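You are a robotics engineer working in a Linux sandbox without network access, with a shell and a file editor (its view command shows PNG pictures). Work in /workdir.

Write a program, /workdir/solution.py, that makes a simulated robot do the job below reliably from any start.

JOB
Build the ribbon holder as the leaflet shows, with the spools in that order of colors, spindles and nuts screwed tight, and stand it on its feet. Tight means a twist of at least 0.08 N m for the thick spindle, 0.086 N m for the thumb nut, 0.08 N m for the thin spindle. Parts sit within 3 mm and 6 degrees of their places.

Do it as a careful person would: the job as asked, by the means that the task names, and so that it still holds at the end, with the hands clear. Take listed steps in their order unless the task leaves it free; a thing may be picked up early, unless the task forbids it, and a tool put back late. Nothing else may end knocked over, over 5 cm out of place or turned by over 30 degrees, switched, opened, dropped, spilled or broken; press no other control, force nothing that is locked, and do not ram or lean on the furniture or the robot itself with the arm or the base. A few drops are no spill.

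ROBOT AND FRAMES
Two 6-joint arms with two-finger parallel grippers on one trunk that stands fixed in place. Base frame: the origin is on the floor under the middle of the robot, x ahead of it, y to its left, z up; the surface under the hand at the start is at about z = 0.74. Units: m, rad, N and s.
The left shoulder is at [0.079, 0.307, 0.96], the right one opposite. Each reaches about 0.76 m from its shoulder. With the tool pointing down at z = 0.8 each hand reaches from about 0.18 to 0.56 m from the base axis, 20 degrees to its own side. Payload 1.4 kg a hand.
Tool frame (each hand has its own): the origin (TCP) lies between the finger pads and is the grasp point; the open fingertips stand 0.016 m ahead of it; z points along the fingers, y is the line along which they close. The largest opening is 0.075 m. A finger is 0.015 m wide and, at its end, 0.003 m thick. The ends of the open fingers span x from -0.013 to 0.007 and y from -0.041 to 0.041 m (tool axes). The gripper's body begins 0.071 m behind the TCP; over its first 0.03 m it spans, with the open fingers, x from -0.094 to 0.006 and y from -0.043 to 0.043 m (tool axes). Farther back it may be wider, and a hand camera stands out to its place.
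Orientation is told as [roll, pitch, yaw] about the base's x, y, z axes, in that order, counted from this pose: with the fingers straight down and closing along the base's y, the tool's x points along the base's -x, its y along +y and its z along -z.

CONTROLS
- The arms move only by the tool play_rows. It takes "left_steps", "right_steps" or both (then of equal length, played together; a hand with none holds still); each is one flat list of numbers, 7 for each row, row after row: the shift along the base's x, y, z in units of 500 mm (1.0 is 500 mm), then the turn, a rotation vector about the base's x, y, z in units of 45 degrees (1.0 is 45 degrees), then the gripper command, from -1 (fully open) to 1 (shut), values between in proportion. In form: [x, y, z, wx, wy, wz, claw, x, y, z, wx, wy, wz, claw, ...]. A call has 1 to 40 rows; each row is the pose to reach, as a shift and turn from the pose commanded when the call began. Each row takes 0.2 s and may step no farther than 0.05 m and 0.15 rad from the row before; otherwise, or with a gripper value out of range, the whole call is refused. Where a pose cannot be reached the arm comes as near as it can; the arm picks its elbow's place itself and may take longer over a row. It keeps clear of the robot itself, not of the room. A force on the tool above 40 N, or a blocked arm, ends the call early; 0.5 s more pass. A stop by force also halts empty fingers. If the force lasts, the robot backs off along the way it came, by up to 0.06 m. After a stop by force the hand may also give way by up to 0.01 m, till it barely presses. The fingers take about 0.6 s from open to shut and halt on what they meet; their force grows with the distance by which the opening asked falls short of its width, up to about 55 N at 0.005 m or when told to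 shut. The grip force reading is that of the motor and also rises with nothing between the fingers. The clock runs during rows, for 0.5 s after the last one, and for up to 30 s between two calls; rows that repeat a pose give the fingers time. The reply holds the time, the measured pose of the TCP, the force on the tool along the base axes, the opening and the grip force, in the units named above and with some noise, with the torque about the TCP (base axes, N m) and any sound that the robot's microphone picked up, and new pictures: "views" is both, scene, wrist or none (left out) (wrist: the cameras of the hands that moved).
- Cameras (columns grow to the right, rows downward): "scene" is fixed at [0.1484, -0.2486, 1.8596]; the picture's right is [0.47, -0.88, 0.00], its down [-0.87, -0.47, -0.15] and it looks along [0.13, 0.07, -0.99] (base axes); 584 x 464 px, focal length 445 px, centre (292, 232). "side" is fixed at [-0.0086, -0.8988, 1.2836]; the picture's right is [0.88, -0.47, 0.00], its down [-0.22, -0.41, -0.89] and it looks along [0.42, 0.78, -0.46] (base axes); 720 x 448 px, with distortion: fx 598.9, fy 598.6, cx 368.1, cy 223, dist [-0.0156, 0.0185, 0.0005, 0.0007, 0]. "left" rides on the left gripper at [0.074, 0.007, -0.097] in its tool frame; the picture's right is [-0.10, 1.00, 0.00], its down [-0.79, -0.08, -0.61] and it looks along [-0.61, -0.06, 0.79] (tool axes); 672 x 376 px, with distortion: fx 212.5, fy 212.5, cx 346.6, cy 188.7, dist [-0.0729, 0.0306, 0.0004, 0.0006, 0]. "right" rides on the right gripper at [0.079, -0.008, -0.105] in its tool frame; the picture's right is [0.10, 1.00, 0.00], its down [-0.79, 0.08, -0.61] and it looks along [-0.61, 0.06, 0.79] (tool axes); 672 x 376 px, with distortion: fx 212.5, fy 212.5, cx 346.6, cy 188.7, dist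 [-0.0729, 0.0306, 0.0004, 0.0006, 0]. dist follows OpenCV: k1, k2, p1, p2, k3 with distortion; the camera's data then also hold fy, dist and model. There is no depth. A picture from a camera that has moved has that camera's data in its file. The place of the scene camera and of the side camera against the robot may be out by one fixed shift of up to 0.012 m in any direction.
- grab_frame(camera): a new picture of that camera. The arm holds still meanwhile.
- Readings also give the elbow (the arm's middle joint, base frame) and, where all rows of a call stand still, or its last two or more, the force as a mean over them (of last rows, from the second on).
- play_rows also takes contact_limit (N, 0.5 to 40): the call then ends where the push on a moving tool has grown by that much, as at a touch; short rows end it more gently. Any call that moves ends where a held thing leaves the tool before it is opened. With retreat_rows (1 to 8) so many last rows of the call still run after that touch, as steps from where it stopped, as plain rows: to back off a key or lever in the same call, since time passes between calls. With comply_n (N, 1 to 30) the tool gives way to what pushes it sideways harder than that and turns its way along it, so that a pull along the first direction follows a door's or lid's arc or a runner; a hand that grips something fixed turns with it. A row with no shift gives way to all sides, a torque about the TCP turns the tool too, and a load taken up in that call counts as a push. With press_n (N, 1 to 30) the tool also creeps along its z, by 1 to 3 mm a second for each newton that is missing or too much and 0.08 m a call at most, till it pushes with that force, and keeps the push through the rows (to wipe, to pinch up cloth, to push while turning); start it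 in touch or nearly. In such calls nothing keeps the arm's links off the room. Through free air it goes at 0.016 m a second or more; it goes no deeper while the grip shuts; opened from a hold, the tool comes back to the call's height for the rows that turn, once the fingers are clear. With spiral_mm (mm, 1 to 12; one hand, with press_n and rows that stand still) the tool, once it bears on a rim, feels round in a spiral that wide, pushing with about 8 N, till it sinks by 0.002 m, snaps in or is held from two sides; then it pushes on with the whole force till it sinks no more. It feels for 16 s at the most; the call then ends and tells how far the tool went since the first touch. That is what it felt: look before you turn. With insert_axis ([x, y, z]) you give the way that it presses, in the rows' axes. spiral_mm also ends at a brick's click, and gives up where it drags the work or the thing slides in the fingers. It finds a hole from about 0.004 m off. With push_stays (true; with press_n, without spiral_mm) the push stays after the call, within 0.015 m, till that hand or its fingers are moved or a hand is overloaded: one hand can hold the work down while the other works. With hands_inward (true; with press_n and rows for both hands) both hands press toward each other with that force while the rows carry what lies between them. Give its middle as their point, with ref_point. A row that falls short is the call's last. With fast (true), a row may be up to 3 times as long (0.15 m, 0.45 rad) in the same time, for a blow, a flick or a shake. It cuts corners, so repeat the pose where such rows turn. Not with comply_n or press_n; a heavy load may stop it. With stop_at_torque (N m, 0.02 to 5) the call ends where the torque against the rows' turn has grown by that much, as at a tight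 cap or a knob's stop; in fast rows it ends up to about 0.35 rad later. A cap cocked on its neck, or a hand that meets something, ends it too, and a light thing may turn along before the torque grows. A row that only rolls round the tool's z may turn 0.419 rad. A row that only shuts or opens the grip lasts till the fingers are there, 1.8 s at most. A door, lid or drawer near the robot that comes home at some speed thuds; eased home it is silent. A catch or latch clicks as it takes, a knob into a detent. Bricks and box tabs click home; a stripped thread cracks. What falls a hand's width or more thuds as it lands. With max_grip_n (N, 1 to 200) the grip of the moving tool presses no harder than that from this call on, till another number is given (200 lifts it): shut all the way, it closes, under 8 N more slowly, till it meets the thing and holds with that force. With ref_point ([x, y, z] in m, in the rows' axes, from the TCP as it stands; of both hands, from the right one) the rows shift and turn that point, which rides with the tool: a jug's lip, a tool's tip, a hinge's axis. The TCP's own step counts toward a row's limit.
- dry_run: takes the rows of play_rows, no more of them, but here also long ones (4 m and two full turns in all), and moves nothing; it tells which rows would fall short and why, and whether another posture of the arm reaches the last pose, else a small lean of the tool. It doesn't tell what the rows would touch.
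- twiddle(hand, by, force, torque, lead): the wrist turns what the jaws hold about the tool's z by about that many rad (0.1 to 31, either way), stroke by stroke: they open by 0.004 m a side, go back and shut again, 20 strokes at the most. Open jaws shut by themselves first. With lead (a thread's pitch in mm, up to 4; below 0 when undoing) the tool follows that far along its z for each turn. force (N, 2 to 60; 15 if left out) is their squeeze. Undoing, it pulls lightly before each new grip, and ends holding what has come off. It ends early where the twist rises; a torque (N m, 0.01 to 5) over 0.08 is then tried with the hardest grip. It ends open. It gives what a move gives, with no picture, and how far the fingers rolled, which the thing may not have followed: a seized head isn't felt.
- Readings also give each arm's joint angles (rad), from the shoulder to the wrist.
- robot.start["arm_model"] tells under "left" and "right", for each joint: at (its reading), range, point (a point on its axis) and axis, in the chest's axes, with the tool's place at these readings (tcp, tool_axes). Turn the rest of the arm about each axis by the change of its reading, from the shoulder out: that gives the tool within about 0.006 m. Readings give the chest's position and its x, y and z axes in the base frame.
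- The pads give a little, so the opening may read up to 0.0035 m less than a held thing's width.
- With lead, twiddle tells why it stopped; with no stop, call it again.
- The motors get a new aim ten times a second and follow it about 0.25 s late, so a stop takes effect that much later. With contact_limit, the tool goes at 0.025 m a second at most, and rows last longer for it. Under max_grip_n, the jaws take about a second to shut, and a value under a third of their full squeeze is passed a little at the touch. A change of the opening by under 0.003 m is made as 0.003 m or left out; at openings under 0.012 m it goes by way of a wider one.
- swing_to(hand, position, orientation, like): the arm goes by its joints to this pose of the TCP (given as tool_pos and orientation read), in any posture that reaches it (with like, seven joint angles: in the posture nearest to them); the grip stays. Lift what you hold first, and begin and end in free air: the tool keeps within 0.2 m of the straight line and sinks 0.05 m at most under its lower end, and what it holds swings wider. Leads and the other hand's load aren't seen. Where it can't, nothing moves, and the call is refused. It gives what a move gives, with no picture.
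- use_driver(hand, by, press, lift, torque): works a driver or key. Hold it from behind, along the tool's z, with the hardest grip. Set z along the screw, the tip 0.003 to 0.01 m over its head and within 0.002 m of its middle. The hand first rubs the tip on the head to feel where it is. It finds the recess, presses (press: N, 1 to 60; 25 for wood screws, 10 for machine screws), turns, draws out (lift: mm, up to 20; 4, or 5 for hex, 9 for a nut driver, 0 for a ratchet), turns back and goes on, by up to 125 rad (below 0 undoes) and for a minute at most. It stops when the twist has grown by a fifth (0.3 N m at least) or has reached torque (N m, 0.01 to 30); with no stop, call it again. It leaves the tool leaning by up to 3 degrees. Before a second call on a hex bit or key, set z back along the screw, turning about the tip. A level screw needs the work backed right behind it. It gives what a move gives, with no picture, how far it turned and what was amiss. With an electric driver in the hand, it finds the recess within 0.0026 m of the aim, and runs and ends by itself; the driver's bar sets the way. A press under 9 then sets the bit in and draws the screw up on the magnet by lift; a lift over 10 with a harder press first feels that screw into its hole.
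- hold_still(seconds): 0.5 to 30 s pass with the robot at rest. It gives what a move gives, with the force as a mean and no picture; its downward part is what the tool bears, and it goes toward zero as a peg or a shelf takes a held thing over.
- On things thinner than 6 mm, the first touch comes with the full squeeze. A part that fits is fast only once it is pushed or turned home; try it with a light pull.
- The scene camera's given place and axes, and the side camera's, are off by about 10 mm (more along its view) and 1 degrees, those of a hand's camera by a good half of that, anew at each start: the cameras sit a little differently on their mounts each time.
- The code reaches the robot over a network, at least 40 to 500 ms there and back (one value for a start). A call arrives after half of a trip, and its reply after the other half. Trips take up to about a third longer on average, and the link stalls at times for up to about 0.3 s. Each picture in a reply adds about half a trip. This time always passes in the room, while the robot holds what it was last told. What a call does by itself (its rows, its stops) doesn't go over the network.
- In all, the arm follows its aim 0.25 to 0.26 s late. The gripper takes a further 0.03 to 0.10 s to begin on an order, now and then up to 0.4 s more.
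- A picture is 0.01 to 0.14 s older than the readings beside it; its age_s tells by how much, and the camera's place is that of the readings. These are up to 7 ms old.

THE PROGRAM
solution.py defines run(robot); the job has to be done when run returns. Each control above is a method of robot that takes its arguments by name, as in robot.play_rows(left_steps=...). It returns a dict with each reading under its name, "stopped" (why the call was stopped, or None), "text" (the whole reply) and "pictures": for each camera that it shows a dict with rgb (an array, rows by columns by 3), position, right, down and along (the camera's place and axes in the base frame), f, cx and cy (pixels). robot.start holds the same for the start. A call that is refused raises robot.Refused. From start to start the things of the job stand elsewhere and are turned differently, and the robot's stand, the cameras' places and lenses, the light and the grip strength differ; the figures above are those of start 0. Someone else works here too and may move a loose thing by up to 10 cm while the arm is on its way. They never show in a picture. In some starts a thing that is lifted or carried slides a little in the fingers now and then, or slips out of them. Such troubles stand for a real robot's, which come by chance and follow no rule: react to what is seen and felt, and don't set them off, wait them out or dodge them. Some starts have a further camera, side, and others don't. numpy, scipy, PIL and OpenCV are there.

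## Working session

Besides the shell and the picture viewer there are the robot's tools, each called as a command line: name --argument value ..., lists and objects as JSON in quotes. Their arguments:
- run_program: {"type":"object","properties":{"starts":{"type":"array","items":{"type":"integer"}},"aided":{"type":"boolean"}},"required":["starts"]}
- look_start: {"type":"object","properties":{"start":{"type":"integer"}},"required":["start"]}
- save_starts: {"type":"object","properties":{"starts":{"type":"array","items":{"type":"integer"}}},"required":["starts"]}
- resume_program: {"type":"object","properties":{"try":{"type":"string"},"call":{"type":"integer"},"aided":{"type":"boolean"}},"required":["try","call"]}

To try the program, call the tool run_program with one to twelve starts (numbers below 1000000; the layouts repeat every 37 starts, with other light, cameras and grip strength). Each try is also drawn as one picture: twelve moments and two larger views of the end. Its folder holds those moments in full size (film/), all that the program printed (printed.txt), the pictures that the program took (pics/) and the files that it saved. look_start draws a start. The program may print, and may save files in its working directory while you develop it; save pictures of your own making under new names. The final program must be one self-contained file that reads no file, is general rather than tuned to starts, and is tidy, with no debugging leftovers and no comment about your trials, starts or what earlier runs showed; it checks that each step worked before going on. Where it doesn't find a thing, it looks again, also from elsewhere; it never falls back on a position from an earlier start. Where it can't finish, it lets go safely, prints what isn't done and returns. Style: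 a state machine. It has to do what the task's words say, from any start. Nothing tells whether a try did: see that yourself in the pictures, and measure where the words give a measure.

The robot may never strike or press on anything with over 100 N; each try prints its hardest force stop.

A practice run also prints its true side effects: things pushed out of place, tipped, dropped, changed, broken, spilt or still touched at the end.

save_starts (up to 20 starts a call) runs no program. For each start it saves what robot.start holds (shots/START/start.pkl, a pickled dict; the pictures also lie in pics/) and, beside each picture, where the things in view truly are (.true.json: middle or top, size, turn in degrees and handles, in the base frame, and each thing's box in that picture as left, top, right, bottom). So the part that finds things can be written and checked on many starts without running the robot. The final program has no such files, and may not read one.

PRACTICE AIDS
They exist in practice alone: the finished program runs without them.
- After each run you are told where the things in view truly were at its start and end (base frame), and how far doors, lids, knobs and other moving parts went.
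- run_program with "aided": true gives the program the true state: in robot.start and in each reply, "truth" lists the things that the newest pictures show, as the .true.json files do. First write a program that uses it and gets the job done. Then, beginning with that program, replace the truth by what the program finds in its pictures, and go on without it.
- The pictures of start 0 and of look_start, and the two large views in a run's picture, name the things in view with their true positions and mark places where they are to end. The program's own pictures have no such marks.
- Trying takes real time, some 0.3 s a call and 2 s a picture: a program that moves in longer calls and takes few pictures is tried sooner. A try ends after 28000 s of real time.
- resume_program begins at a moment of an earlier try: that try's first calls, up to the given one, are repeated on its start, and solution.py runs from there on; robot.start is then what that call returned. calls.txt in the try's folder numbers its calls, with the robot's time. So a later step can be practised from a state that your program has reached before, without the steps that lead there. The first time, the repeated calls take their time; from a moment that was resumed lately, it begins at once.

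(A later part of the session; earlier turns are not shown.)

```bash
cd /workdir; cat src/p5_calibration.py src/p6_scene.py src/p7_survey.py src/p8a_planning.py
```

```text
# ---------------------------------------------------------------------------
# Calibration of the arms and their cameras
# ---------------------------------------------------------------------------

FINGERTIPS = np.array([(0.005, -0.0385, 0.015), (0.005, 0.0385, 0.015)])
# Expected size of an arm's unknowns: joint offsets, sag, play, camera shift and turn.
DOUBTS = np.array([[0.04] * 6, [0, 0.003, 0.003, 0.006, 0.006, 0], [0, 0, 0, 0.006, 0.006, 0],
                   [0.01] * 3 + [0.012] * 3])


def fingertip_rays(views):
    """Directions of the open fingertips, which stay sharp in the mean of many pictures."""
    view, zoom, half = views[0], 4, 30
    mean = np.mean([np.log(v.rgb.mean(2, dtype=np.float32) + 10) for v in views], 0)
    tips = []
    for column, row in view.project(view.tool(FINGERTIPS)).round().astype(int):
        window = cv2.resize(mean[row - half:row + half, column - half:column + half], None,
                            fx=zoom, fy=zoom, interpolation=cv2.INTER_CUBIC)
        dark = window < (np.percentile(window, 3) + np.median(window)) / 2
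        _, labels, stats, _ = cv2.connectedComponentsWithStats(dark.astype(np.uint8))
        finger = labels == 1 + stats[1:, cv2.CC_STAT_AREA].argmax()
        top = finger.any(1).argmax()
        middle = np.nonzero(finger[top:top + zoom])[1].mean()
        tips.append((np.array([middle, top - 0.5]) + 0.5) / zoom - 0.5 + (column - half, row - half))
    return view.rays(tips)


def gather_sightings(views):
    """Each landmark's likeliest pose, and the sightings that agree with it."""
    poses, sightings = {}, []
    for name in sorted({name for view in views for name in view.marks}):
        seen = [(view, view.camera @ view.marks[name]) for view in views if name in view.marks]
        places = np.array([pose.p for _, pose in seen])
        ranges = np.array([np.linalg.norm(view.marks[name].p) for view, _ in seen])
        agree = np.linalg.norm(places[:, None] - places, axis=2) < 0.02 + 0.08 * ranges
        members = np.nonzero(agree[(agree @ ranges ** -2).argmax()])[0]
        poses[name] = seen[members[ranges[members].argmin()]][1]
        sightings += [(seen[i][0], name) for i in members]
    return poses, sightings


def calibrate(arms, views):
    """Adjusts arms, cameras and landmarks until all sightings agree.

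    The landmarks are the spools and points of the threaded panel. Returns
    their poses and the median miss in pixels.
    """
    poses, sightings = gather_sightings(views)
    if not poses:
        raise Trouble("no spool is to be seen")
    names = list(poses)
    heights = np.array([BOARD + (SPOOLS[name][1][4] if name in SPOOLS else PANEL) for name in names])
    free = DOUBTS > 0
    size = int(free.sum())
    data = []
    for arm in arms:
        mine = [(view, name) for view, name in sightings if view.arm is arm]
        data.append((np.reshape([view.joints for view, _ in mine], (-1, 6)),
                     np.array([names.index(name) for _, name in mine], int),
                     np.reshape([view.marks[name].p for view, name in mine], (-1, 3)),
                     fingertip_rays([view for view in views if view.arm is arm])))

    def unpack(x, index):
        values = np.zeros(DOUBTS.shape)
        values[free] = x[index * size:(index + 1) * size] * DOUBTS[free]
        return values[:3], nudged(arms[index].given_mount, values[3], np.eye(3))

    def misses(x):
        places = x[2 * size:].reshape(-1, 3) / 100
        rows = []
        for index, (joints, which, seen, tips) in enumerate(data):
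            errors, mount = unpack(x, index)
            points, axes = chain(arms[index].hand, joints + joint_errors(errors, joints))
            local = mount.inverse()(np.einsum("nji,nj->ni", axes, places[which] - points[-1]))
            ranges = np.linalg.norm(local, axis=1) / np.linalg.norm(seen, axis=1)
            rows.append(np.column_stack([400 * (unit(local) - unit(seen)), 20 * (ranges - 1)]))
            rows.append(np.pad(800 * (unit(mount.inverse()(FINGERTIPS)) - tips), ((0, 0), (0, 1))))
        rows.append(np.pad((places[:, 2] - heights)[:, None] / 0.0005, ((0, 0), (0, 3))))
        return np.vstack(rows)

    x = np.concatenate([np.zeros(2 * size)] + [100 * poses[name].p for name in names])
    prior = np.diag((np.arange(len(x)) < 2 * size) + 1e-4)
    for scale in (30, 15, 8, 4, 2, 2, 2, 2):
        miss = misses(x)
        slopes = np.array([(misses(x + 1e-4 * e) - miss).ravel() for e in np.eye(len(x))]) / 1e-4
        trust = np.repeat(1 / (1 + (miss ** 2).sum(1) / scale ** 2), 4)
        x = x - np.linalg.solve((slopes * trust) @ slopes.T + prior,
                                (slopes * trust) @ miss.ravel() + (prior > 1) @ x)
    for index, arm in enumerate(arms):
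        arm.errors, arm.mount = unpack(x, index)
    for view in views:
        view.place()
    poses = gather_sightings(views)[0]
    for name, place in zip(names, x[2 * size:].reshape(-1, 3) / 100):
        poses[name].p = place
    return poses, float(np.median(np.linalg.norm(misses(x)[:, :3], axis=1))) / 2

# ---------------------------------------------------------------------------
# The scene, and ways through it
# ---------------------------------------------------------------------------

BOARD_HALF = np.array([0.19, 0.44])
RACK_X, RACK_Y = -0.125, {"thick": -0.26, "thin": -0.31, "rail": -0.36}
ROOM = Thing("room", [box((-1, -2, 0), (2, 2, TABLE)), box((-0.3, -0.42, 0), (0.125, 0.42, 0.92)),
                      box((-0.1, -0.06, 0), (0.08, 0.06, 2))], pose=Pose())


def make_board(pose):
    """The board with its two racks and, behind it, the space of the leaflet."""
    outline = [BOARD_HALF * signs for signs in ((-1, -1), (1, -1), (1, 1), (-1, 1))]
    board = Thing("board", [Plate(outline, TABLE - BOARD, 0)], pose=pose)
    board.plain_solids = [
        box((-0.142, -0.385, 0), (-0.108, -0.235, 0.014)),
        box((-0.012, -0.355, 0), (0.022, -0.245, 0.017)),
        Solid([(x, y, z) for y in (-0.5, 0.5)
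               for x, z in ((0.205, -0.01), (0.36, 0.25), (0.36, 0.8), (0.6, 0.8), (0.6, -0.01))])]
    return board


def arm_points(arm, joints, opening, laden=True):
    """Centres and radii of spheres that cover a hand, its load and its forearm."""
    joints = joints + joint_errors(arm.errors, joints)
    (_, elbow, wrist, hub, tcp), axes = chain(arm.hand, joints)
    tool = Pose(tcp, axes)
    skin = [finger.skin(0.008) + (0, side * opening / 2, 0) for side, finger in FINGERS.items()]
    skin.append(PALM.skin(0.014))
    if arm.load and laden:
        skin += [arm.held(solid.skin(0.01)) for solid in arm.load.all_solids]
    camera = arm.mount((0, 0, -0.008))
    groups = [(tool(np.vstack(skin)), 0.0), (tool([camera]), 0.024),
              (tool(np.linspace(camera, (-0.01, 0, -0.12), 4)), 0.015),
              (np.linspace(tool((-0.044, 0, -0.12)), hub, 2), 0.045),
              (np.array([hub, wrist, hub + 0.04 * unit(wrist - elbow)]), 0.05),
              (np.linspace(wrist, elbow, 5), 0.045)]
    return (np.vstack([points for points, _ in groups]),
            np.concatenate([np.full(len(points), radius) for points, radius in groups]))


class Scene:
    """What is known of the things on the table."""

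    def __init__(self, arms):
        self.arms, self.things, self.board = arms, {}, None

    def standing(self, *but):
        """The things that are neither in a hand nor excepted."""
        held = [arm.load for arm in self.arms]
        return [thing for thing in self.things.values() if thing not in but and thing not in held]

    def screens(self, thing):
        """All other things, which may hide one from a camera; the loads are where the hands are."""
        for arm in self.arms:
            if arm.load:
                arm.load.pose = arm.pose @ arm.held
        return [other for other in self.things.values() if other is not thing]

    def clearance(self, arm, joints, opening=None, but=()):
        """The least gap between an arm and anything else, counted up to 0.05 m."""
        opening = arm.opening if opening is None else opening
        points, radii = arm_points(arm, joints, opening, arm.load not in but)
        gap = 0.05
        low, high = points.min(0) - 0.1, points.max(0) + 0.1
        fixtures = [thing for thing in (ROOM, self.board) if thing and thing not in but]
        for thing in fixtures + self.standing(*but):
            local = None
            for solid in thing.all_solids:
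                middle = thing.pose(solid.middle)
                if np.linalg.norm(middle - middle.clip(low, high)) < solid.reach:
                    local = thing.pose.inverse()(points) if local is None else local
                    gap = min(gap, (solid.distance(local) - radii).min())
        for other in self.arms:
            if other is not arm and np.linalg.norm(other.pose.p - points[0]) < 0.5:
                theirs, sizes = arm_points(other, other.joints, other.opening)
                mine, theirs = (np.vstack([np.column_stack(both)[:-16:6], np.column_stack(both)[-16:]])
                                for both in ((points, radii), (theirs, sizes)))
                gaps = cdist(mine[:, :3], theirs[:, :3]) - mine[:, 3:] - theirs[:, 3]
                gap = min(gap, gaps.min() - 0.005)
        return float(gap)

    def route(self, arm, goal, but=()):
        """Stations of a clear way from where an arm is to some joint readings."""
        start = arm.aimed_joints
        margins = [min(0.025, self.clearance(arm, end, but=but) - 0.003) for end in (start, goal)]
        ends = [forward(arm.hand, end).p for end in (start, goal)]

        def clear(first, second):
            for joints in arm.rows_to(first, second, 0.02):
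                place = forward(arm.hand, joints).p
                need = min([0.025] + [margin + 0.15 * max(0, np.linalg.norm(place - end) - 0.03)
                                      for margin, end in zip(margins, ends)])
                if self.clearance(arm, joints, but=but) < need:
                    return False
            return True

        def escapes(joints):
            pose = forward(arm.hand, joints)
            raised = [inverse(arm.hand, pose.shifted(rise * UP)).clip(LOWEST_JOINTS, HIGHEST_JOINTS)
                      for rise in (0.04, 0.09, 0.15)]
            drawn_in = [np.array([joints[0], *(q + part * (RESTING - q))[1:4], *joints[4:]])
                        for q, part in ((raised[0], 0.4), (raised[1], 1.0))]
            return [joints, *raised, *drawn_in, drawn_in[1] * (1, 1, 1, 1, 0, 0)]

        nodes = escapes(start) + escapes(goal)[::-1]
        queue, done = [(0.0, [0])], set()
        while queue:
            length, path = heapq.heappop(queue)
            if path[-1] in done or (len(path) > 1 and not clear(nodes[path[-2]], nodes[path[-1]])):
                continue
            if path[-1] == len(nodes) - 1:
                return [nodes[index] for index in path[1:]]
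            done.add(path[-1])
            for index, node in enumerate(nodes):
                step = np.linalg.norm((node - nodes[path[-1]]) * (1, 1, 1, 0.6, 0.6, 0.3))
                heapq.heappush(queue, (length + step + 0.05, path + [index]))
        raise Trouble(f"there is no clear way for the {arm.hand} arm")

    def travel(self, arm, goal, but=()):
        """Takes an arm through free air to a pose or to joint readings."""
        joints = arm.solve(goal) if isinstance(goal, Pose) else goal
        arm.follow(self.route(arm, joints, but), 0.03 if arm.load else 0.04)

    def view_from(self, arm, goal):
        self.travel(arm, goal)
        arm.shake([arm.aimed_joints], views="wrist")
        return arm.look()

    def park(self, arm):
        parked = RESTING + (0.5 * np.sign(ROOT[arm.hand][1]), 0, 0, 0, 0, 0)
        if np.abs(arm.joints - parked).max() > 0.1:
            self.travel(arm, parked)

    def make_way(self, arm):
        """Parks the other arm."""
        self.park(self.arms[1 - self.arms.index(arm)])

    def on_board(self, points, margin=0.0):
        return (np.abs(self.board.pose.inverse()(points)[..., :2]) < BOARD_HALF - margin).all()

# ---------------------------------------------------------------------------
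# Finding things
# ---------------------------------------------------------------------------

# Postures of the right arm, high over the table, from which to look first.
LOOKOUTS = np.array([
    (-0.75, 0.1, 1.8, 1.4, 0.1, -0.7), (-0.35, 0.45, 1.35, 1.45, 0.0, -1.2),
    (-0.1, -0.25, 2.0, 1.4, 0.0, 0.0), (0.15, 0.55, 1.2, 1.45, 0.15, 1.4),
    (0.45, 0.0, 1.85, 1.4, -0.15, 0.2), (0.6, 0.5, 1.15, 1.45, 0.0, -0.9),
    (0.95, 0.3, 1.5, 1.4, 0.0, 0.2)])
MIRROR = {"right": np.ones(6), "left": np.array([-1, 1, 1, 1, -1, -1])}
# How far a pose may be off, in three shifts and three turns.
LYING = (0.01, 0.01, 0.001, 0.005, 0.005, 0.1)
LYING_NEAR = (0.01, 0.01, 0.002, 0.01, 0.01, 0.1)
STANDING = (0.01, 0.01, 0.001, 0.1, 0.1, 0.0)
IN_SLOT = (0.01, 0.01, 0.002, 0.01, 0.05, 0.05)
IN_HAND = (0.002, 0.001, 0.002, 0.015, 0.03, 0.02)
PANEL_MARKS = {"panel 1": (-0.035, -0.07, 0), "panel 2": (-0.035, 0.07, 0), "panel 3": (0.035, 0, 0)}
# The plain panel in its rack, in the board's frame.
RACKED = Pose((0.011, -0.3, 0.045), [(0, 0, 1), (0, -1, 0), (1, 0, 0)])


def nearest_views(views, thing, pose, count):
    """The views that show most of a thing, from closest by."""
    def worth(view):
        return len(view.outline(thing, pose)[0]) / np.linalg.norm(view.camera.p - pose.p)
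    return sorted(views, key=worth)[-count:]


def pin_down(thing, views, start, reach, spread, others=(), yaws=(0.0,)):
    """A thing's pose within some reach of a guess, and the share of its edges met."""
    starts = [start.turned(about(2, yaw)) for yaw in yaws]
    pose, _ = search(thing, views, starts, grid(max(0.0015, reach / 20), reach, reach), others)
    pose, met, count = fit(thing, views, pose, spread, others)
    return pose, met * min(1.0, count / 24)


def find_flat_panel(panel, views):
    warmth = warmth_map(views, [BOARD + PANEL]).clip(0, 0.6)
    best = (0.0, None)
    for guess, _ in itertools.islice(footprints(
            warmth, panel.solids, -PANEL / 2, np.radians(np.arange(0, 360, 6))), 3):
        guess = guess.shifted((BOARD + PANEL) * UP)
        near = nearest_views(views, panel, guess, 3)
        for half_turn in (0, math.pi):
            pose, met = pin_down(panel, near, guess.turned(about(2, half_turn)), 0.012, LYING)
            best = max(best, (met, pose), key=lambda pair: pair[0])
    return best[1] if best[0] > 0.4 else None


def find_board(views):
    """The board's pose, from the wood that stands in its racks and from its edges."""
    warmth = warmth_map(views, BOARD + np.array([0.04, 0.06, 0.08])).clip(0, 0.4)
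    stock = [solid for name, y in RACK_Y.items() for solid in rod_solids(name, (RACK_X, y))]
    stock.append(Solid(RACKED(make_panel("plain panel").solids[0].corners)))
    board = Thing("board", make_board(None).solids)
    best = (0.0, None)
    for guess, _ in itertools.islice(footprints(
            warmth, stock, 0.06, np.radians(np.arange(-15, 16, 3))), 3):
        starts = [guess.shifted(BOARD * UP).turned(about(2, yaw), guess((-0.06, -0.3, 0)))
                  for yaw in np.radians(np.arange(-4, 4.1, 1))]
        pose, _ = search(board, views, starts, grid(0.004, 0.016, 0.024))
        pose, met, _ = fit(board, views, pose, LYING, reaches=(5, 3, 2, 1.5))
        best = max(best, (met, pose), key=lambda pair: pair[0])
        if met > 0.4:
            break
    return best[1] if best[0] > 0.2 else None


def find_nuts(views, scene):
    """Poses of what looks like a thumb nut and is nothing else that is known."""
    known = [thing for thing in scene.standing() if thing.name not in NUTS]
    warmth = warmth_map(views, [BOARD + 0.011], known).clip(0.5, 1.3)
    found = []
    for pose, contrast in footprints(warmth, [Cylinder(0.012, -1e-3, 1e-3)], 0, [0.0], 0.009):
        pose = pose.shifted((BOARD + NUT_HEIGHT) * UP)
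        on_table = (np.abs(scene.board.pose.inverse()(pose.p)[:2]) < BOARD_HALF + (0.04, 0.1)).all()
        apart = all(solid.distance(thing.pose.inverse()(pose.p - 0.008 * UP)) > 0.008
                    for thing in known for solid in thing.solids)
        if contrast > 0.2 and on_table and apart:
            found.append(pose)
    return found


def mark_spools(view):
    view.marks.update({name: view.camera.inverse() @ pose
                       for name, pose in spot_spools(view).items()})


def mark_panel(view, panel, others):
    """Notes where a picture has the threaded panel, if it shows it well."""
    if np.linalg.norm(view.camera.p - panel.pose.p) > 0.45:
        return
    pose, _ = search(panel, [view], [panel.pose], grid(0.002, 0.02, 0.02), others)
    pose, met, count = fit(panel, [view], pose, (0.01,) * 3 + (0.03,) * 3, others)
    if met > 0.7 and count > 110:
        view.marks.update({name: view.camera.inverse() @ pose @ Pose(point)
                           for name, point in PANEL_MARKS.items()})


def varied_postures(scene, arm, landmarks, count):
    """Postures, as unlike each other as may be, that show landmarks from near by."""
    random = np.random.default_rng(count)
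    low, high = (-0.9, 0.1, 0.7, -0.5, -0.4, -1.8), (1.1, 1.2, 1.9, 0.25, 0.4, 1.8)
    choices = []
    for joints in random.uniform(low, high, (1500, 6)) * MIRROR[arm.hand]:
        joints[3] += math.pi - joints[1] - joints[2]
        tool = arm.true_pose(joints)
        if joint_room(joints) < 0.02 or not 0.82 < tool.p[2] < 0.96:
            continue
        x, y, z = (tool @ arm.mount).inverse()(landmarks).T
        shown = (np.abs(x) < 1.2 * z) & (-0.7 * z < y) & (y < 0.4 * np.abs(x) - 0.2 * z)
        worth = np.sqrt(np.sum(shown / np.maximum(np.sqrt(x * x + y * y + z * z), 0.22) ** 2))
        if shown.sum() >= 3 and scene.clearance(arm, joints) > 0.04:
            choices.append((joints, worth))
    chosen = []
    while choices and len(chosen) < count:
        chosen.append(max(choices, key=lambda choice: choice[1] * min(
            [2.0] + [np.linalg.norm((choice[0] - joints) * (1.5, 2, 2, 2, 2, 0.6))
                     for joints in chosen]))[0])
    return sorted(chosen, key=lambda joints: joints[5])

# ---------------------------------------------------------------------------
# Planning of grasps and places
# ---------------------------------------------------------------------------

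YAWS = np.radians(np.arange(0, 360, 15))
ANY_LEAN = (0.0, 0.13, 0.26, 0.39, 0.5, 0.6)
PAD = np.array([-0.003, 0.0, 0.009])
FINGER_ROOM = 0.009
Stance = collections.namedtuple("Stance", "cost pose held")


def in_fingers(tips, lean=0.0):
    """Pose in the tool's frame of a round thing, with the fingertips at a level of it."""
    axes = (about(1, -lean) @ TOOL_DOWN).T
    return Pose(PAD - (tips + 0.007 * math.cos(lean) + 0.01 * abs(math.sin(lean))) * axes[:, 2], axes)


def way_in(pose):
    return [pose.backed(distance) for distance in (0, 0.025, 0.055)]


def best_stance(scene, arm, target, helds, opening, way=way_in, but=()):
    """The best tool pose that has a round thing, held in one of some ways, at a target.

    `way` gives for a tool pose all those that have to be in reach and clear.
    Near the base and near the vertical the arm is at its most exact.
    """
    options = []
    for held, yaw in itertools.product(helds, YAWS):
        pose = target @ Pose(R=about(2, yaw)) @ held.inverse()
        if joint_room(inverse(arm.hand, pose)) < -0.1:
            continue
        stations = np.array([arm.solve(station) for station in way(pose)])
        room = joint_room(stations)
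        if room > 0.0:
            hub = span(pose(-HUB_TO_TCP) - ROOT[arm.hand])
            cost = (2 * max(0.0, hub - 0.4) + 0.5 * angle_between(pose.axis, -UP)
                    + 0.3 * angle_between(pose.axis, -target.axis) + max(0.0, 0.12 - room)
                    + 0.01 * abs(stations[0, 5] - arm.joints[5]))
            options.append((Stance(cost, pose, held), stations))
    best = None
    touched = [thing for thing in scene.things.values() if thing.pose is target]
    for stance, stations in sorted(options, key=lambda option: option[0].cost):
        if best and best.cost < stance.cost:
            break
        if all(scene.clearance(arm, joints, opening, but) > 0.0015 for joints in stations):
            gap = min(scene.clearance(arm, joints, opening, [ROOM, scene.board, *touched, *but])
                      for joints in stations)
            stance = stance._replace(cost=stance.cost + 25 * max(0.0, 0.012 - gap))
            best = stance if not best or stance.cost < best.cost else best
    return best


def grasp_for(scene, arm, thing, leans):
    """How an arm can take a round thing, if it can."""
    tilted = angle_between(thing.pose.axis, UP) > 0.1
    helds = [in_fingers(thing.tips + rise, lean)
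             for rise in ((0, 0.003) if tilted else (0,)) for lean in leans]
    return best_stance(scene, arm, thing.pose, helds, min(WIDEST, thing.width + 2 * FINGER_ROOM))


def orbit(arm, target, held, first, last, step):
    """Tool poses that turn a held thing on the spot, from one roll of the wrist to another."""
    def turned(yaw):
        return target @ Pose(R=about(2, yaw)) @ held.inverse()

    ends = []
    for roll in (first, last):
        yaw = 0.0
        for _ in range(4):
            yaw += wrap(arm.solve(turned(yaw))[5] - roll)
        ends.append(yaw)
    swing = first - last + wrap(ends[1] - ends[0] - (first - last))
    return [turned(ends[0] + part) for part in np.linspace(0, swing, 1 + math.ceil(abs(swing) / step))]


def gap_to(thing, points):
    """How near some points come to a thing."""
    local = thing.pose.inverse()(points)
    return min(solid.distance(local).min() for solid in thing.all_solids)


RIM = np.vstack([segment((*start, -0.005), (*end, -0.005), 0.012)[:, :3] for start, end
                 in zip(panel_outline(), np.roll(panel_outline(), -1, axis=0))]
                + [[(x, y, -0.005) for x, y in panel_outline()]])


def track(start, goal, step=0.01):
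    """Poses of the holder as it slides from one place to another."""
    length = max(span(goal.p - start.p), 0.12 * abs(wrap(goal.yaw - start.yaw)))
    return [start.toward(goal, part) for part in np.linspace(0, 1, 2 + int(length / step))]


def plan_slide(scene, holder, unfitness, yaws):
    """The best place for the holder, and the loose parts that lie in its way there."""
    here = Pose(holder.pose.p, about(2, holder.pose.yaw))
    loose = [thing for thing in scene.standing() if thing.name in LOOSE]
    fixed = [scene.board, *scene.standing(holder, *loose)]
    least_gap = min([0.012] + [gap_to(thing, here(RIM)) - 0.002 for thing in fixed[1:]])
    moves = sorted((0.12 + span(shift) + 0.04 * abs(yaw), yaw, *shift)
                   for shift in grid(0.015, 0.24, 0.3) for yaw in yaws)
    best = (unfitness(here), None, [])
    for effort, yaw, *shift in moves:
        if effort > best[0]:
            break
        goal = here.shifted(shift).turned(about(2, yaw))
        cost = effort + unfitness(goal) if scene.on_board(goal(RIM), -0.018) else math.inf
        if cost < best[0]:
            swept = np.vstack([pose(RIM) for pose in track(here, goal, 0.02)])
            racks = scene.board.pose.inverse()(swept)
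            gaps = [solid.distance(racks).min() for solid in scene.board.plain_solids]
            if min(gaps + [gap_to(thing, swept) for thing in fixed[1:]]) > least_gap:
                in_way = [thing for thing in loose if cdist(
                    [thing.pose.p[:2]], swept[:, :2]).min() < thing.width / 2 + 0.018]
                best = min(best, (cost + 0.12 * len(in_way), goal, in_way), key=lambda b: b[0])
    if best[0] == math.inf:
        raise Trouble("there is no place on the board at which the holder can be worked on")
    return best[1:]


def free_places(scene, arm, keep_clear=()):
    """Level poses on the board for an arm's load, those handiest for the right arm first."""
    thing = arm.load
    places = scene.board.pose(grid(0.015, *(BOARD_HALF - thing.width / 2 - 0.012)))
    cost = 0.3 * cdist([thing.pose.p[:2]], places[:, :2])[0]
    for hand, reach in (("right", 0.44), (arm.hand, 0.46 + 0.16 * span(arm.held.axis))):
        cost += 3 * np.maximum(0, cdist([ROOT[hand][:2]], places[:, :2])[0] - reach)
    racks = Thing("racks", scene.board.plain_solids, pose=scene.board.pose)
    for other in [racks, *scene.standing(thing)]:
        local = other.pose.inverse()(places + 0.008 * UP)
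        gaps = np.min([solid.distance(local) for solid in other.all_solids], 0) - thing.width / 2
        if other.name in LOOSE:
            gaps = cdist([other.pose.p[:2]], places[:, :2])[0] - (other.width + thing.width) / 2
        cost += np.where(gaps < 0.018, np.inf, 4 * np.maximum(0, 0.045 - gaps))
    if len(keep_clear):
        gaps = cdist(places[:, :2], keep_clear[:, :2]).min(1) - thing.width / 2
        cost[gaps < 0.03] = np.inf
    return [Pose((*places[index, :2], BOARD + thing.height))
            for index in np.argsort(cost) if np.isfinite(cost[index])]
```

```bash
cd /workdir; cat src/p8b_eyes.py src/p8c_hands.py
```

```text
# ---------------------------------------------------------------------------
# Keeping track of things
# ---------------------------------------------------------------------------

HOLDER = "threaded panel"
SWAYS = [turn((x, y, 0)) for x, y in itertools.product(np.radians(np.arange(-12, 13, 4)), repeat=2)]


def resting(scene, thing, place, axes):
    """The pose in which a thing with some axes rests on what is under a place."""
    corners = np.vstack([solid.corners for solid in thing.solids]) @ axes.T
    floor = BOARD if scene.on_board(place) else TABLE
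    return Pose((*(place - corners.mean(0))[:2], floor - corners[:, 2].min()), axes)


def middle_of(thing):
    return thing.pose(np.vstack([solid.corners for solid in thing.solids]).mean(0))


class Eyes:
    """Finds things again and measures them, with the hands' cameras."""

    def __init__(self, scene):
        self.scene = scene

    def note_spools(self, view):
        """Takes over the loose spools that a picture shows near by, or moved."""
        found = spot_spools(view)
        for spool in self.scene.standing():
            if spool.name in found:
                pose = found[spool.name]
                distance = np.linalg.norm(pose.p - view.camera.p)
                if angle_between(pose.axis, UP) < 0.1:
                    pose = Pose(pose.p)
                if distance < 0.28 or span(pose.p - spool.pose.p) > 0.01 + 0.05 * distance:
                    spool.pose = pose
        return found

    def fit_nut(self, nut, view, place):
        others = self.scene.screens(nut)
        best = (None, 0.0)
        for tilt in (0.0, 0.73, math.pi / 2):
            for yaw in YAWS[::2] if tilt else (0.0,):
                start = resting(self.scene, nut, place, about(2, yaw) @ about(1, tilt))
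                sway = 0.15 if tilt or not self.scene.on_board(place, 0.012) else 0.01
                fitted = pin_down(nut, [view], start, 0.012, (0.01, 0.01, 0.003, sway, sway, sway), others)
                best = max(best, fitted, key=lambda pair: pair[1])
            if best[1] > 0.75:
                break
        return best

    def guesses(self, thing, view):
        """Yields fits of a thing to a picture, first where it was and then farther off."""
        others = self.scene.screens(thing)
        if thing.name in NUTS:
            yield self.fit_nut(thing, view, middle_of(thing))
            places = [pose.p for pose in find_nuts([view], self.scene)
                      if all(span(pose.p - other.pose.p) > 0.02 for other in others)]
            for place in sorted(places, key=lambda place: span(place - thing.pose.p))[:3]:
                yield self.fit_nut(thing, view, place)
        elif thing.name in RACK_Y:
            yield pin_down(thing, [view], thing.pose, 0.012, STANDING, others)
            starts = [Pose(thing.pose.p, sway) for sway in SWAYS]
            pose, _ = search(thing, [view], starts, grid(0.002, 0.012, 0.012), others)
            yield pin_down(thing, [view], pose, 0.003, STANDING, others)
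        elif thing.name == HOLDER:
            start = Pose(thing.pose.p, about(2, thing.pose.yaw))
            for reach, yaws in ((0.015, (-4, 0, 4)), (0.045, range(-30, 31, 5)), (0.12, range(-45, 46, 5))):
                pose, _ = search(thing, [view], [start.turned(about(2, math.radians(yaw))) for yaw in yaws],
                                 grid(0.0025, reach, reach), others)
                yield pin_down(thing, [view], pose, 0.003, LYING_NEAR, others)
        else:
            for reach in (0.015, 0.05):
                yield pin_down(thing, [view], thing.pose, reach, IN_SLOT, others)

    def locate(self, thing, view):
        """Takes a thing's pose from a picture; tells whether the picture shows it."""
        if thing.name in SPOOLS:
            return thing.name in self.note_spools(view)
        for pose, met in self.guesses(thing, view):
            if met > 0.55:
                thing.pose = pose
                return True
        return False

    def viewpoint(self, arm, thing):
        """A stance from which an arm's camera has a good view of a thing."""
        top = max(thing.pose(solid.corners)[:, 2].max() for solid in thing.solids)
        place = Pose((*middle_of(thing)[:2], max(top + 0.03, BOARD + 0.09)))
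        helds = [in_fingers(0.0, lean).shifted((0.03 - 0.05 * lean, 0, 0)) for lean in ANY_LEAN]
        return best_stance(self.scene, arm, place, helds, WIDEST, lambda pose: [pose])

    def look_from(self, arm, goal):
        self.scene.make_way(arm)
        if not arm.load and arm.opening < WIDEST - 0.005:
            arm.set_opening(WIDEST)
        return self.scene.view_from(arm, goal)

    def find(self, thing):
        """Looks at a thing; where it isn't there, looks for it from all around."""
        arms = [arm for arm in self.scene.arms[::-1] if not arm.load]
        for arm in arms:
            stance = self.viewpoint(arm, thing)
            if stance and self.locate(thing, self.look_from(arm, stance.pose)):
                return
        lookouts = [(arm, joints) for arm in arms for joints in LOOKOUTS * MIRROR[arm.hand]]
        lookouts.sort(key=lambda out: span(forward(out[0].hand, out[1]).p - thing.pose.p))
        for arm, joints in lookouts:
            if self.locate(thing, self.look_from(arm, joints)):
                return
        raise Trouble(f"the {thing.name} is not to be seen")

    def gauge(self, arm, view):
        """Measures where an arm's load truly sits in its fingers."""
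        thing, tool = arm.load, arm.pose
        others = self.scene.screens(thing)
        starts = [tool @ arm.held.turned(about(1, angle), PAD) for angle in np.arange(-0.3, 0.31, 0.05)]
        shifts = grid(0.001, 0.009, 0.002, 0.009, axes=tool.R)
        start, _ = search(thing, [view], starts, shifts, others)
        best = (None, 0.0, 0)
        for guess in (tool @ arm.held, start):
            fitted = fit(thing, [view], guess, IN_HAND, others, tool.R)
            best = fitted if fitted[1] > best[1] + 0.03 else best
        if best[1] < 0.5:
            raise Trouble(f"the {thing.name} is not to be seen in the fingers")
        arm.held = tool.inverse() @ best[0]

    def lift_of_load(self, arm, holder, seat, view):
        """How far above its seat an arm's load is, where the holder may hang from it."""
        others = self.scene.screens(holder)
        rises = grid(0.002, 0.004, 0.004, 0.008) + 0.007 * UP
        starts = [holder.pose.turned(turn((x, y, 0)), holder.pose(seat.p))
                  for x, y in itertools.product((-0.08, -0.04, 0, 0.04, 0.08), (-0.04, 0, 0.04))]
        pose, _ = search(holder, [view], starts, rises, others)
        pose, met, _ = fit(holder, [view], pose, (0.005,) * 3 + (0.05,) * 3, others)
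        if met < 0.5:
            raise Trouble("the holder is not to be seen")
        return float((pose @ seat).inverse()(arm.load.pose.p)[2])

    def height_over(self, thing, seat, view, reach):
        """How far above its seat a picture shows a thing, or None if not within some reach."""
        others = self.scene.screens(thing)
        shifts = np.arange(-0.002, reach, 0.001)[:, None] * seat.axis
        pose, _ = search(thing, [view], [seat], shifts, others)
        pose, met, _ = fit(thing, [view], pose, (0.0007, 0.0007, 0.003, 0.02, 0.02, 0.01), others)
        return float((pose.p - seat.p) @ seat.axis) if met > 0.5 else None

# ---------------------------------------------------------------------------
# Handling things
# ---------------------------------------------------------------------------

LIGHT_GRIP, FIRM_GRIP = 25, 55
ROLL = 1.9


def ring(centre, radius, count=8):
    """Poses once round a small level circle, and back to its middle."""
    angles = np.arange(count + 1) * 2 * math.pi / count
    return [centre.shifted(radius * heading(angle)) for angle in angles] + [centre]


class Hands:
    """The skills of which the steps of the job are made."""

    def __init__(self, scene, eyes):
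        self.scene, self.eyes = scene, eyes
        self.left, self.right = scene.arms

    @property
    def holder(self):
        return self.scene.things[HOLDER]

    def withdraw(self, arm, distance=0.045, direction=None):
        """Draws a hand straight back, or along a direction, as far as it can reach."""
        pose = arm.pose
        direction = -pose.axis if direction is None else direction
        rows = [arm.solve(pose.shifted(part * direction))
                for part in np.linspace(0, distance, 2 + int(distance / 0.012))[1:]]
        arm.shake([row for row in rows if joint_room(row) > -0.05] or rows[:1], fading=3)

    def pick(self, arm, thing, leans):
        """Takes up a round thing, after a last look at it from just above."""
        self.scene.make_way(arm)
        seen = False
        for _ in range(5):
            grasp = grasp_for(self.scene, arm, thing, leans)
            if grasp is None:
                raise Trouble(f"the {arm.hand} hand can't get at the {thing.name}")
            above = grasp.pose.backed(0.055)
            if seen and span(above.p - arm.pose.p) < 0.015 and angle_between(
                    above.R[:, 1], arm.pose.R[:, 1]) < 0.3:
                break
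            arm.set_opening(thing.width + 2 * FINGER_ROOM)
            seen = self.eyes.locate(thing, self.scene.view_from(arm, above))
            if not seen:
                self.eyes.find(thing)
                self.scene.make_way(arm)
        else:
            raise Trouble(f"the {thing.name} is not where it seemed to be")
        arm.shake(arm.line(above, 0.01)[:-1] + [arm.solve(grasp.pose.backed(distance))
                                                for distance in np.linspace(0.055, 0, 8)])
        if np.linalg.norm(arm.pose.p - grasp.pose.p) > 0.0025:
            arm.slide(grasp.pose)
        arm.grip(thing, LIGHT_GRIP if thing.name in SPOOLS else FIRM_GRIP)
        miss = arm.pose.inverse()(grasp.pose.p)
        arm.take_up(thing, grasp.held.shifted(miss * (1, 0, 1)))
        self.withdraw(arm, 0.03)

    def put_aside(self, arm, keep_clear=()):
        """Sets an arm's load down level, at a free place on the board."""
        thing = arm.load
        opening = min(WIDEST, thing.width + 2 * FINGER_ROOM)
        for place in free_places(self.scene, arm, keep_clear)[:150]:
            stance = best_stance(self.scene, arm, place.shifted(0.001 * UP), [arm.held], opening, but=[thing])
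            if stance:
                self.scene.travel(arm, stance.pose.backed(0.035))
                arm.slide(stance.pose, 0.007, fading=6, free=False)
                arm.let_go(FINGER_ROOM)
                thing.pose = Pose((*thing.pose.p[:2], place.p[2]))
                self.withdraw(arm)
                return
        raise Trouble(f"there is no free place for the {thing.name}")

    def relocate(self, thing, keep_clear=()):
        """Moves a loose part to where it is out of the way and handy for the right arm."""
        for arm in (self.right, self.left):
            if grasp_for(self.scene, arm, thing, ANY_LEAN):
                self.pick(arm, thing, ANY_LEAN)
                self.put_aside(arm, keep_clear)
                return
        raise Trouble(f"neither hand can get at the {thing.name}")

    def fetch(self, thing, leans):
        """Takes a round part into the right hand, by way of a nearer place if need be."""
        for _ in range(2):
            if thing.name in LOOSE and not grasp_for(self.scene, self.right, thing, leans):
                self.relocate(thing)
        self.pick(self.right, thing, leans)

    def arrange(self, unfitness, yaws=(0.0,)):
        """Brings the holder to a place on the board that suits the next step."""
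        seen = False
        for _ in range(10):
            goal, in_way = plan_slide(self.scene, self.holder, unfitness, yaws)
            if goal is None:
                return
            if not seen:
                self.eyes.find(self.holder)
                seen = True
            elif in_way:
                swept = np.vstack([pose(RIM) for pose in track(self.holder.pose, goal, 0.02)])
                for thing in in_way:
                    self.relocate(thing, swept)
                seen = False
            else:
                self.scene.make_way(self.right)
                (self.lead if self.holder.stud_free else self.drag)(goal)
                self.eyes.find(self.holder)
        raise Trouble("the holder won't go to its place")

    def slide_stance(self, helds, spot, goal, opening):
        """The best stance at a spot of the holder that stays in reach all the way to a goal."""
        here = self.holder.pose
        moves = [pose @ here.inverse() for pose in track(here, goal, 0.05)]

        def way(pose):
            return [move @ pose for move in moves] + [pose.backed(0.03), moves[-1] @ pose.backed(0.03)]

        return best_stance(self.scene, self.right, here @ Pose(spot), helds, opening, way, [self.holder])

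    def drag(self, goal):
        """Slides the holder along with two fingertips pressed on its upper panel."""
        arm, here = self.right, self.holder.pose
        top = max(solid.high for solid in self.holder.solids if isinstance(solid, Plate))
        opening = 0.02 if top else 0.05
        stance = self.slide_stance([in_fingers(0.003, lean) for lean in ANY_LEAN],
                                   (-0.003, 0, top), goal, opening)
        if stance is None:
            raise Trouble("the holder is out of reach")
        self.scene.travel(arm, stance.pose.backed(0.04))
        arm.set_opening(opening)
        arm.slide(stance.pose.shifted(0.003 * UP), 0.008, fading=5)
        pressing = stance.pose.shifted(-0.021 * UP)
        arm.slide(pressing, 0.006, fading=2, free=False)
        poses = [pose @ here.inverse() @ pressing for pose in track(here, goal)]
        stopped = arm.sweep(poses)
        self.holder.pose = here.shifted((arm.pose.p - stance.pose.p) * (1, 1, 0))
        arm.slide(arm.pose.shifted(0.004 * UP), 0.008, fading=2, free=False)
        self.withdraw(arm, 0.035)
        if stopped:
            raise Trouble(f"the holder didn't slide: {stopped}")

    def lead(self, goal):
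        """Slides and turns the holder by the stud of a spindle."""
        arm, here = self.right, self.holder.pose
        stances = [self.slide_stance([in_fingers(0.003, lean) for lean in ANY_LEAN[:4]],
                                     (*HOLE[name], BODY), goal, 0.03) for name in self.holder.stud_free]
        if not any(stances):
            raise Trouble("the holder is out of reach")
        stance = min(filter(None, stances), key=lambda stance: stance.cost)
        self.scene.travel(arm, stance.pose.backed(0.035))
        arm.set_opening(0.03)
        arm.settle(stance.pose)
        arm.grip(STUD_GRIP, FIRM_GRIP)
        held = arm.pose.inverse() @ here
        raised = stance.pose.shifted(0.007 * UP)
        poses = [pose @ here.inverse() @ raised for pose in track(here, goal)]
        stopped = arm.sweep(poses)
        arm.slide(poses[-1].shifted(-0.007 * UP), fading=6, free=False)
        moved = arm.pose @ held
        self.holder.pose = Pose((*moved.p[:2], here.p[2]), about(2, moved.yaw))
        arm.set_opening(0.03)
        self.withdraw(arm, 0.035)
        if stopped:
            raise Trouble(f"the holder didn't slide: {stopped}")

    def line_up(self, seat, plan, rise, aside=0.0):
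        """Brings the right hand's load to some height over its seat on the holder.

        `plan` picks a tool pose for the seat's pose. Returns that pose, as
        corrected by a look at the load and the holder.
        """
        arm = self.right
        for _ in range(3):
            before = self.holder.pose
            pose = plan(before @ seat)
            placed = before.inverse() @ pose @ arm.held
            view = self.scene.view_from(arm, pose.shifted(
                rise * UP - aside * unit(pose.R[:, 0] * (1, 1, 0))))
            self.eyes.gauge(arm, view)
            if not self.eyes.locate(self.holder, view):
                self.eyes.find(self.holder)
                self.scene.make_way(arm)
                continue
            goal = self.holder.pose @ placed @ arm.held.inverse()
            if span(goal.p - pose.p) < 0.015 and np.linalg.norm(turn_vector(goal.R @ pose.R.T)) < 0.1:
                arm.settle(goal.shifted(rise * self.holder.pose.axis))
                return goal
        raise Trouble(f"the {arm.load.name} can't be lined up with its place")

    def feel_in(self, touch, depth):
        """Lowers the load past the pose at which it would bear on a rim, feeling round for the hole."""
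        arm, up = self.right, self.holder.pose.axis
        goal = touch.shifted(-depth * up)
        arm.slide(goal, 0.004, fading=6, free=False)
        for radius in (0.0015, 0.003, 0.0045, None):
            if (touch.p - arm.pose.p) @ up > 0.005:
                return
            if radius:
                arm.shake([arm.solve(pose) for pose in ring(goal, radius, 10)], fading=3, free=False)
        raise Trouble(f"the {arm.load.name} didn't go into its place")

    def stroke(self, seat, press, torque=None):
        """Turns what the right hand grips clockwise, as far as the wrist goes, pressing down.

        Returns how far it got, and whether the twist stopped it.
        """
        arm = self.right
        first = arm.joints[5]
        poses = orbit(arm, seat.shifted(-press * seat.axis), arm.held, first, ROLL, 0.13)
        stopped = arm.sweep(poses, **({"stop_at_torque": torque} if torque else {}))
        return arm.joints[5] - first, bool(stopped)

    def wind_back(self, seat):
        """Takes the open right hand back round a part, for the next stroke."""
        arm = self.right
        if arm.sweep(orbit(arm, seat, arm.held, arm.joints[5], -ROLL, 0.3), fast=True):
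            raise Trouble("the hand met something as it turned back")
```

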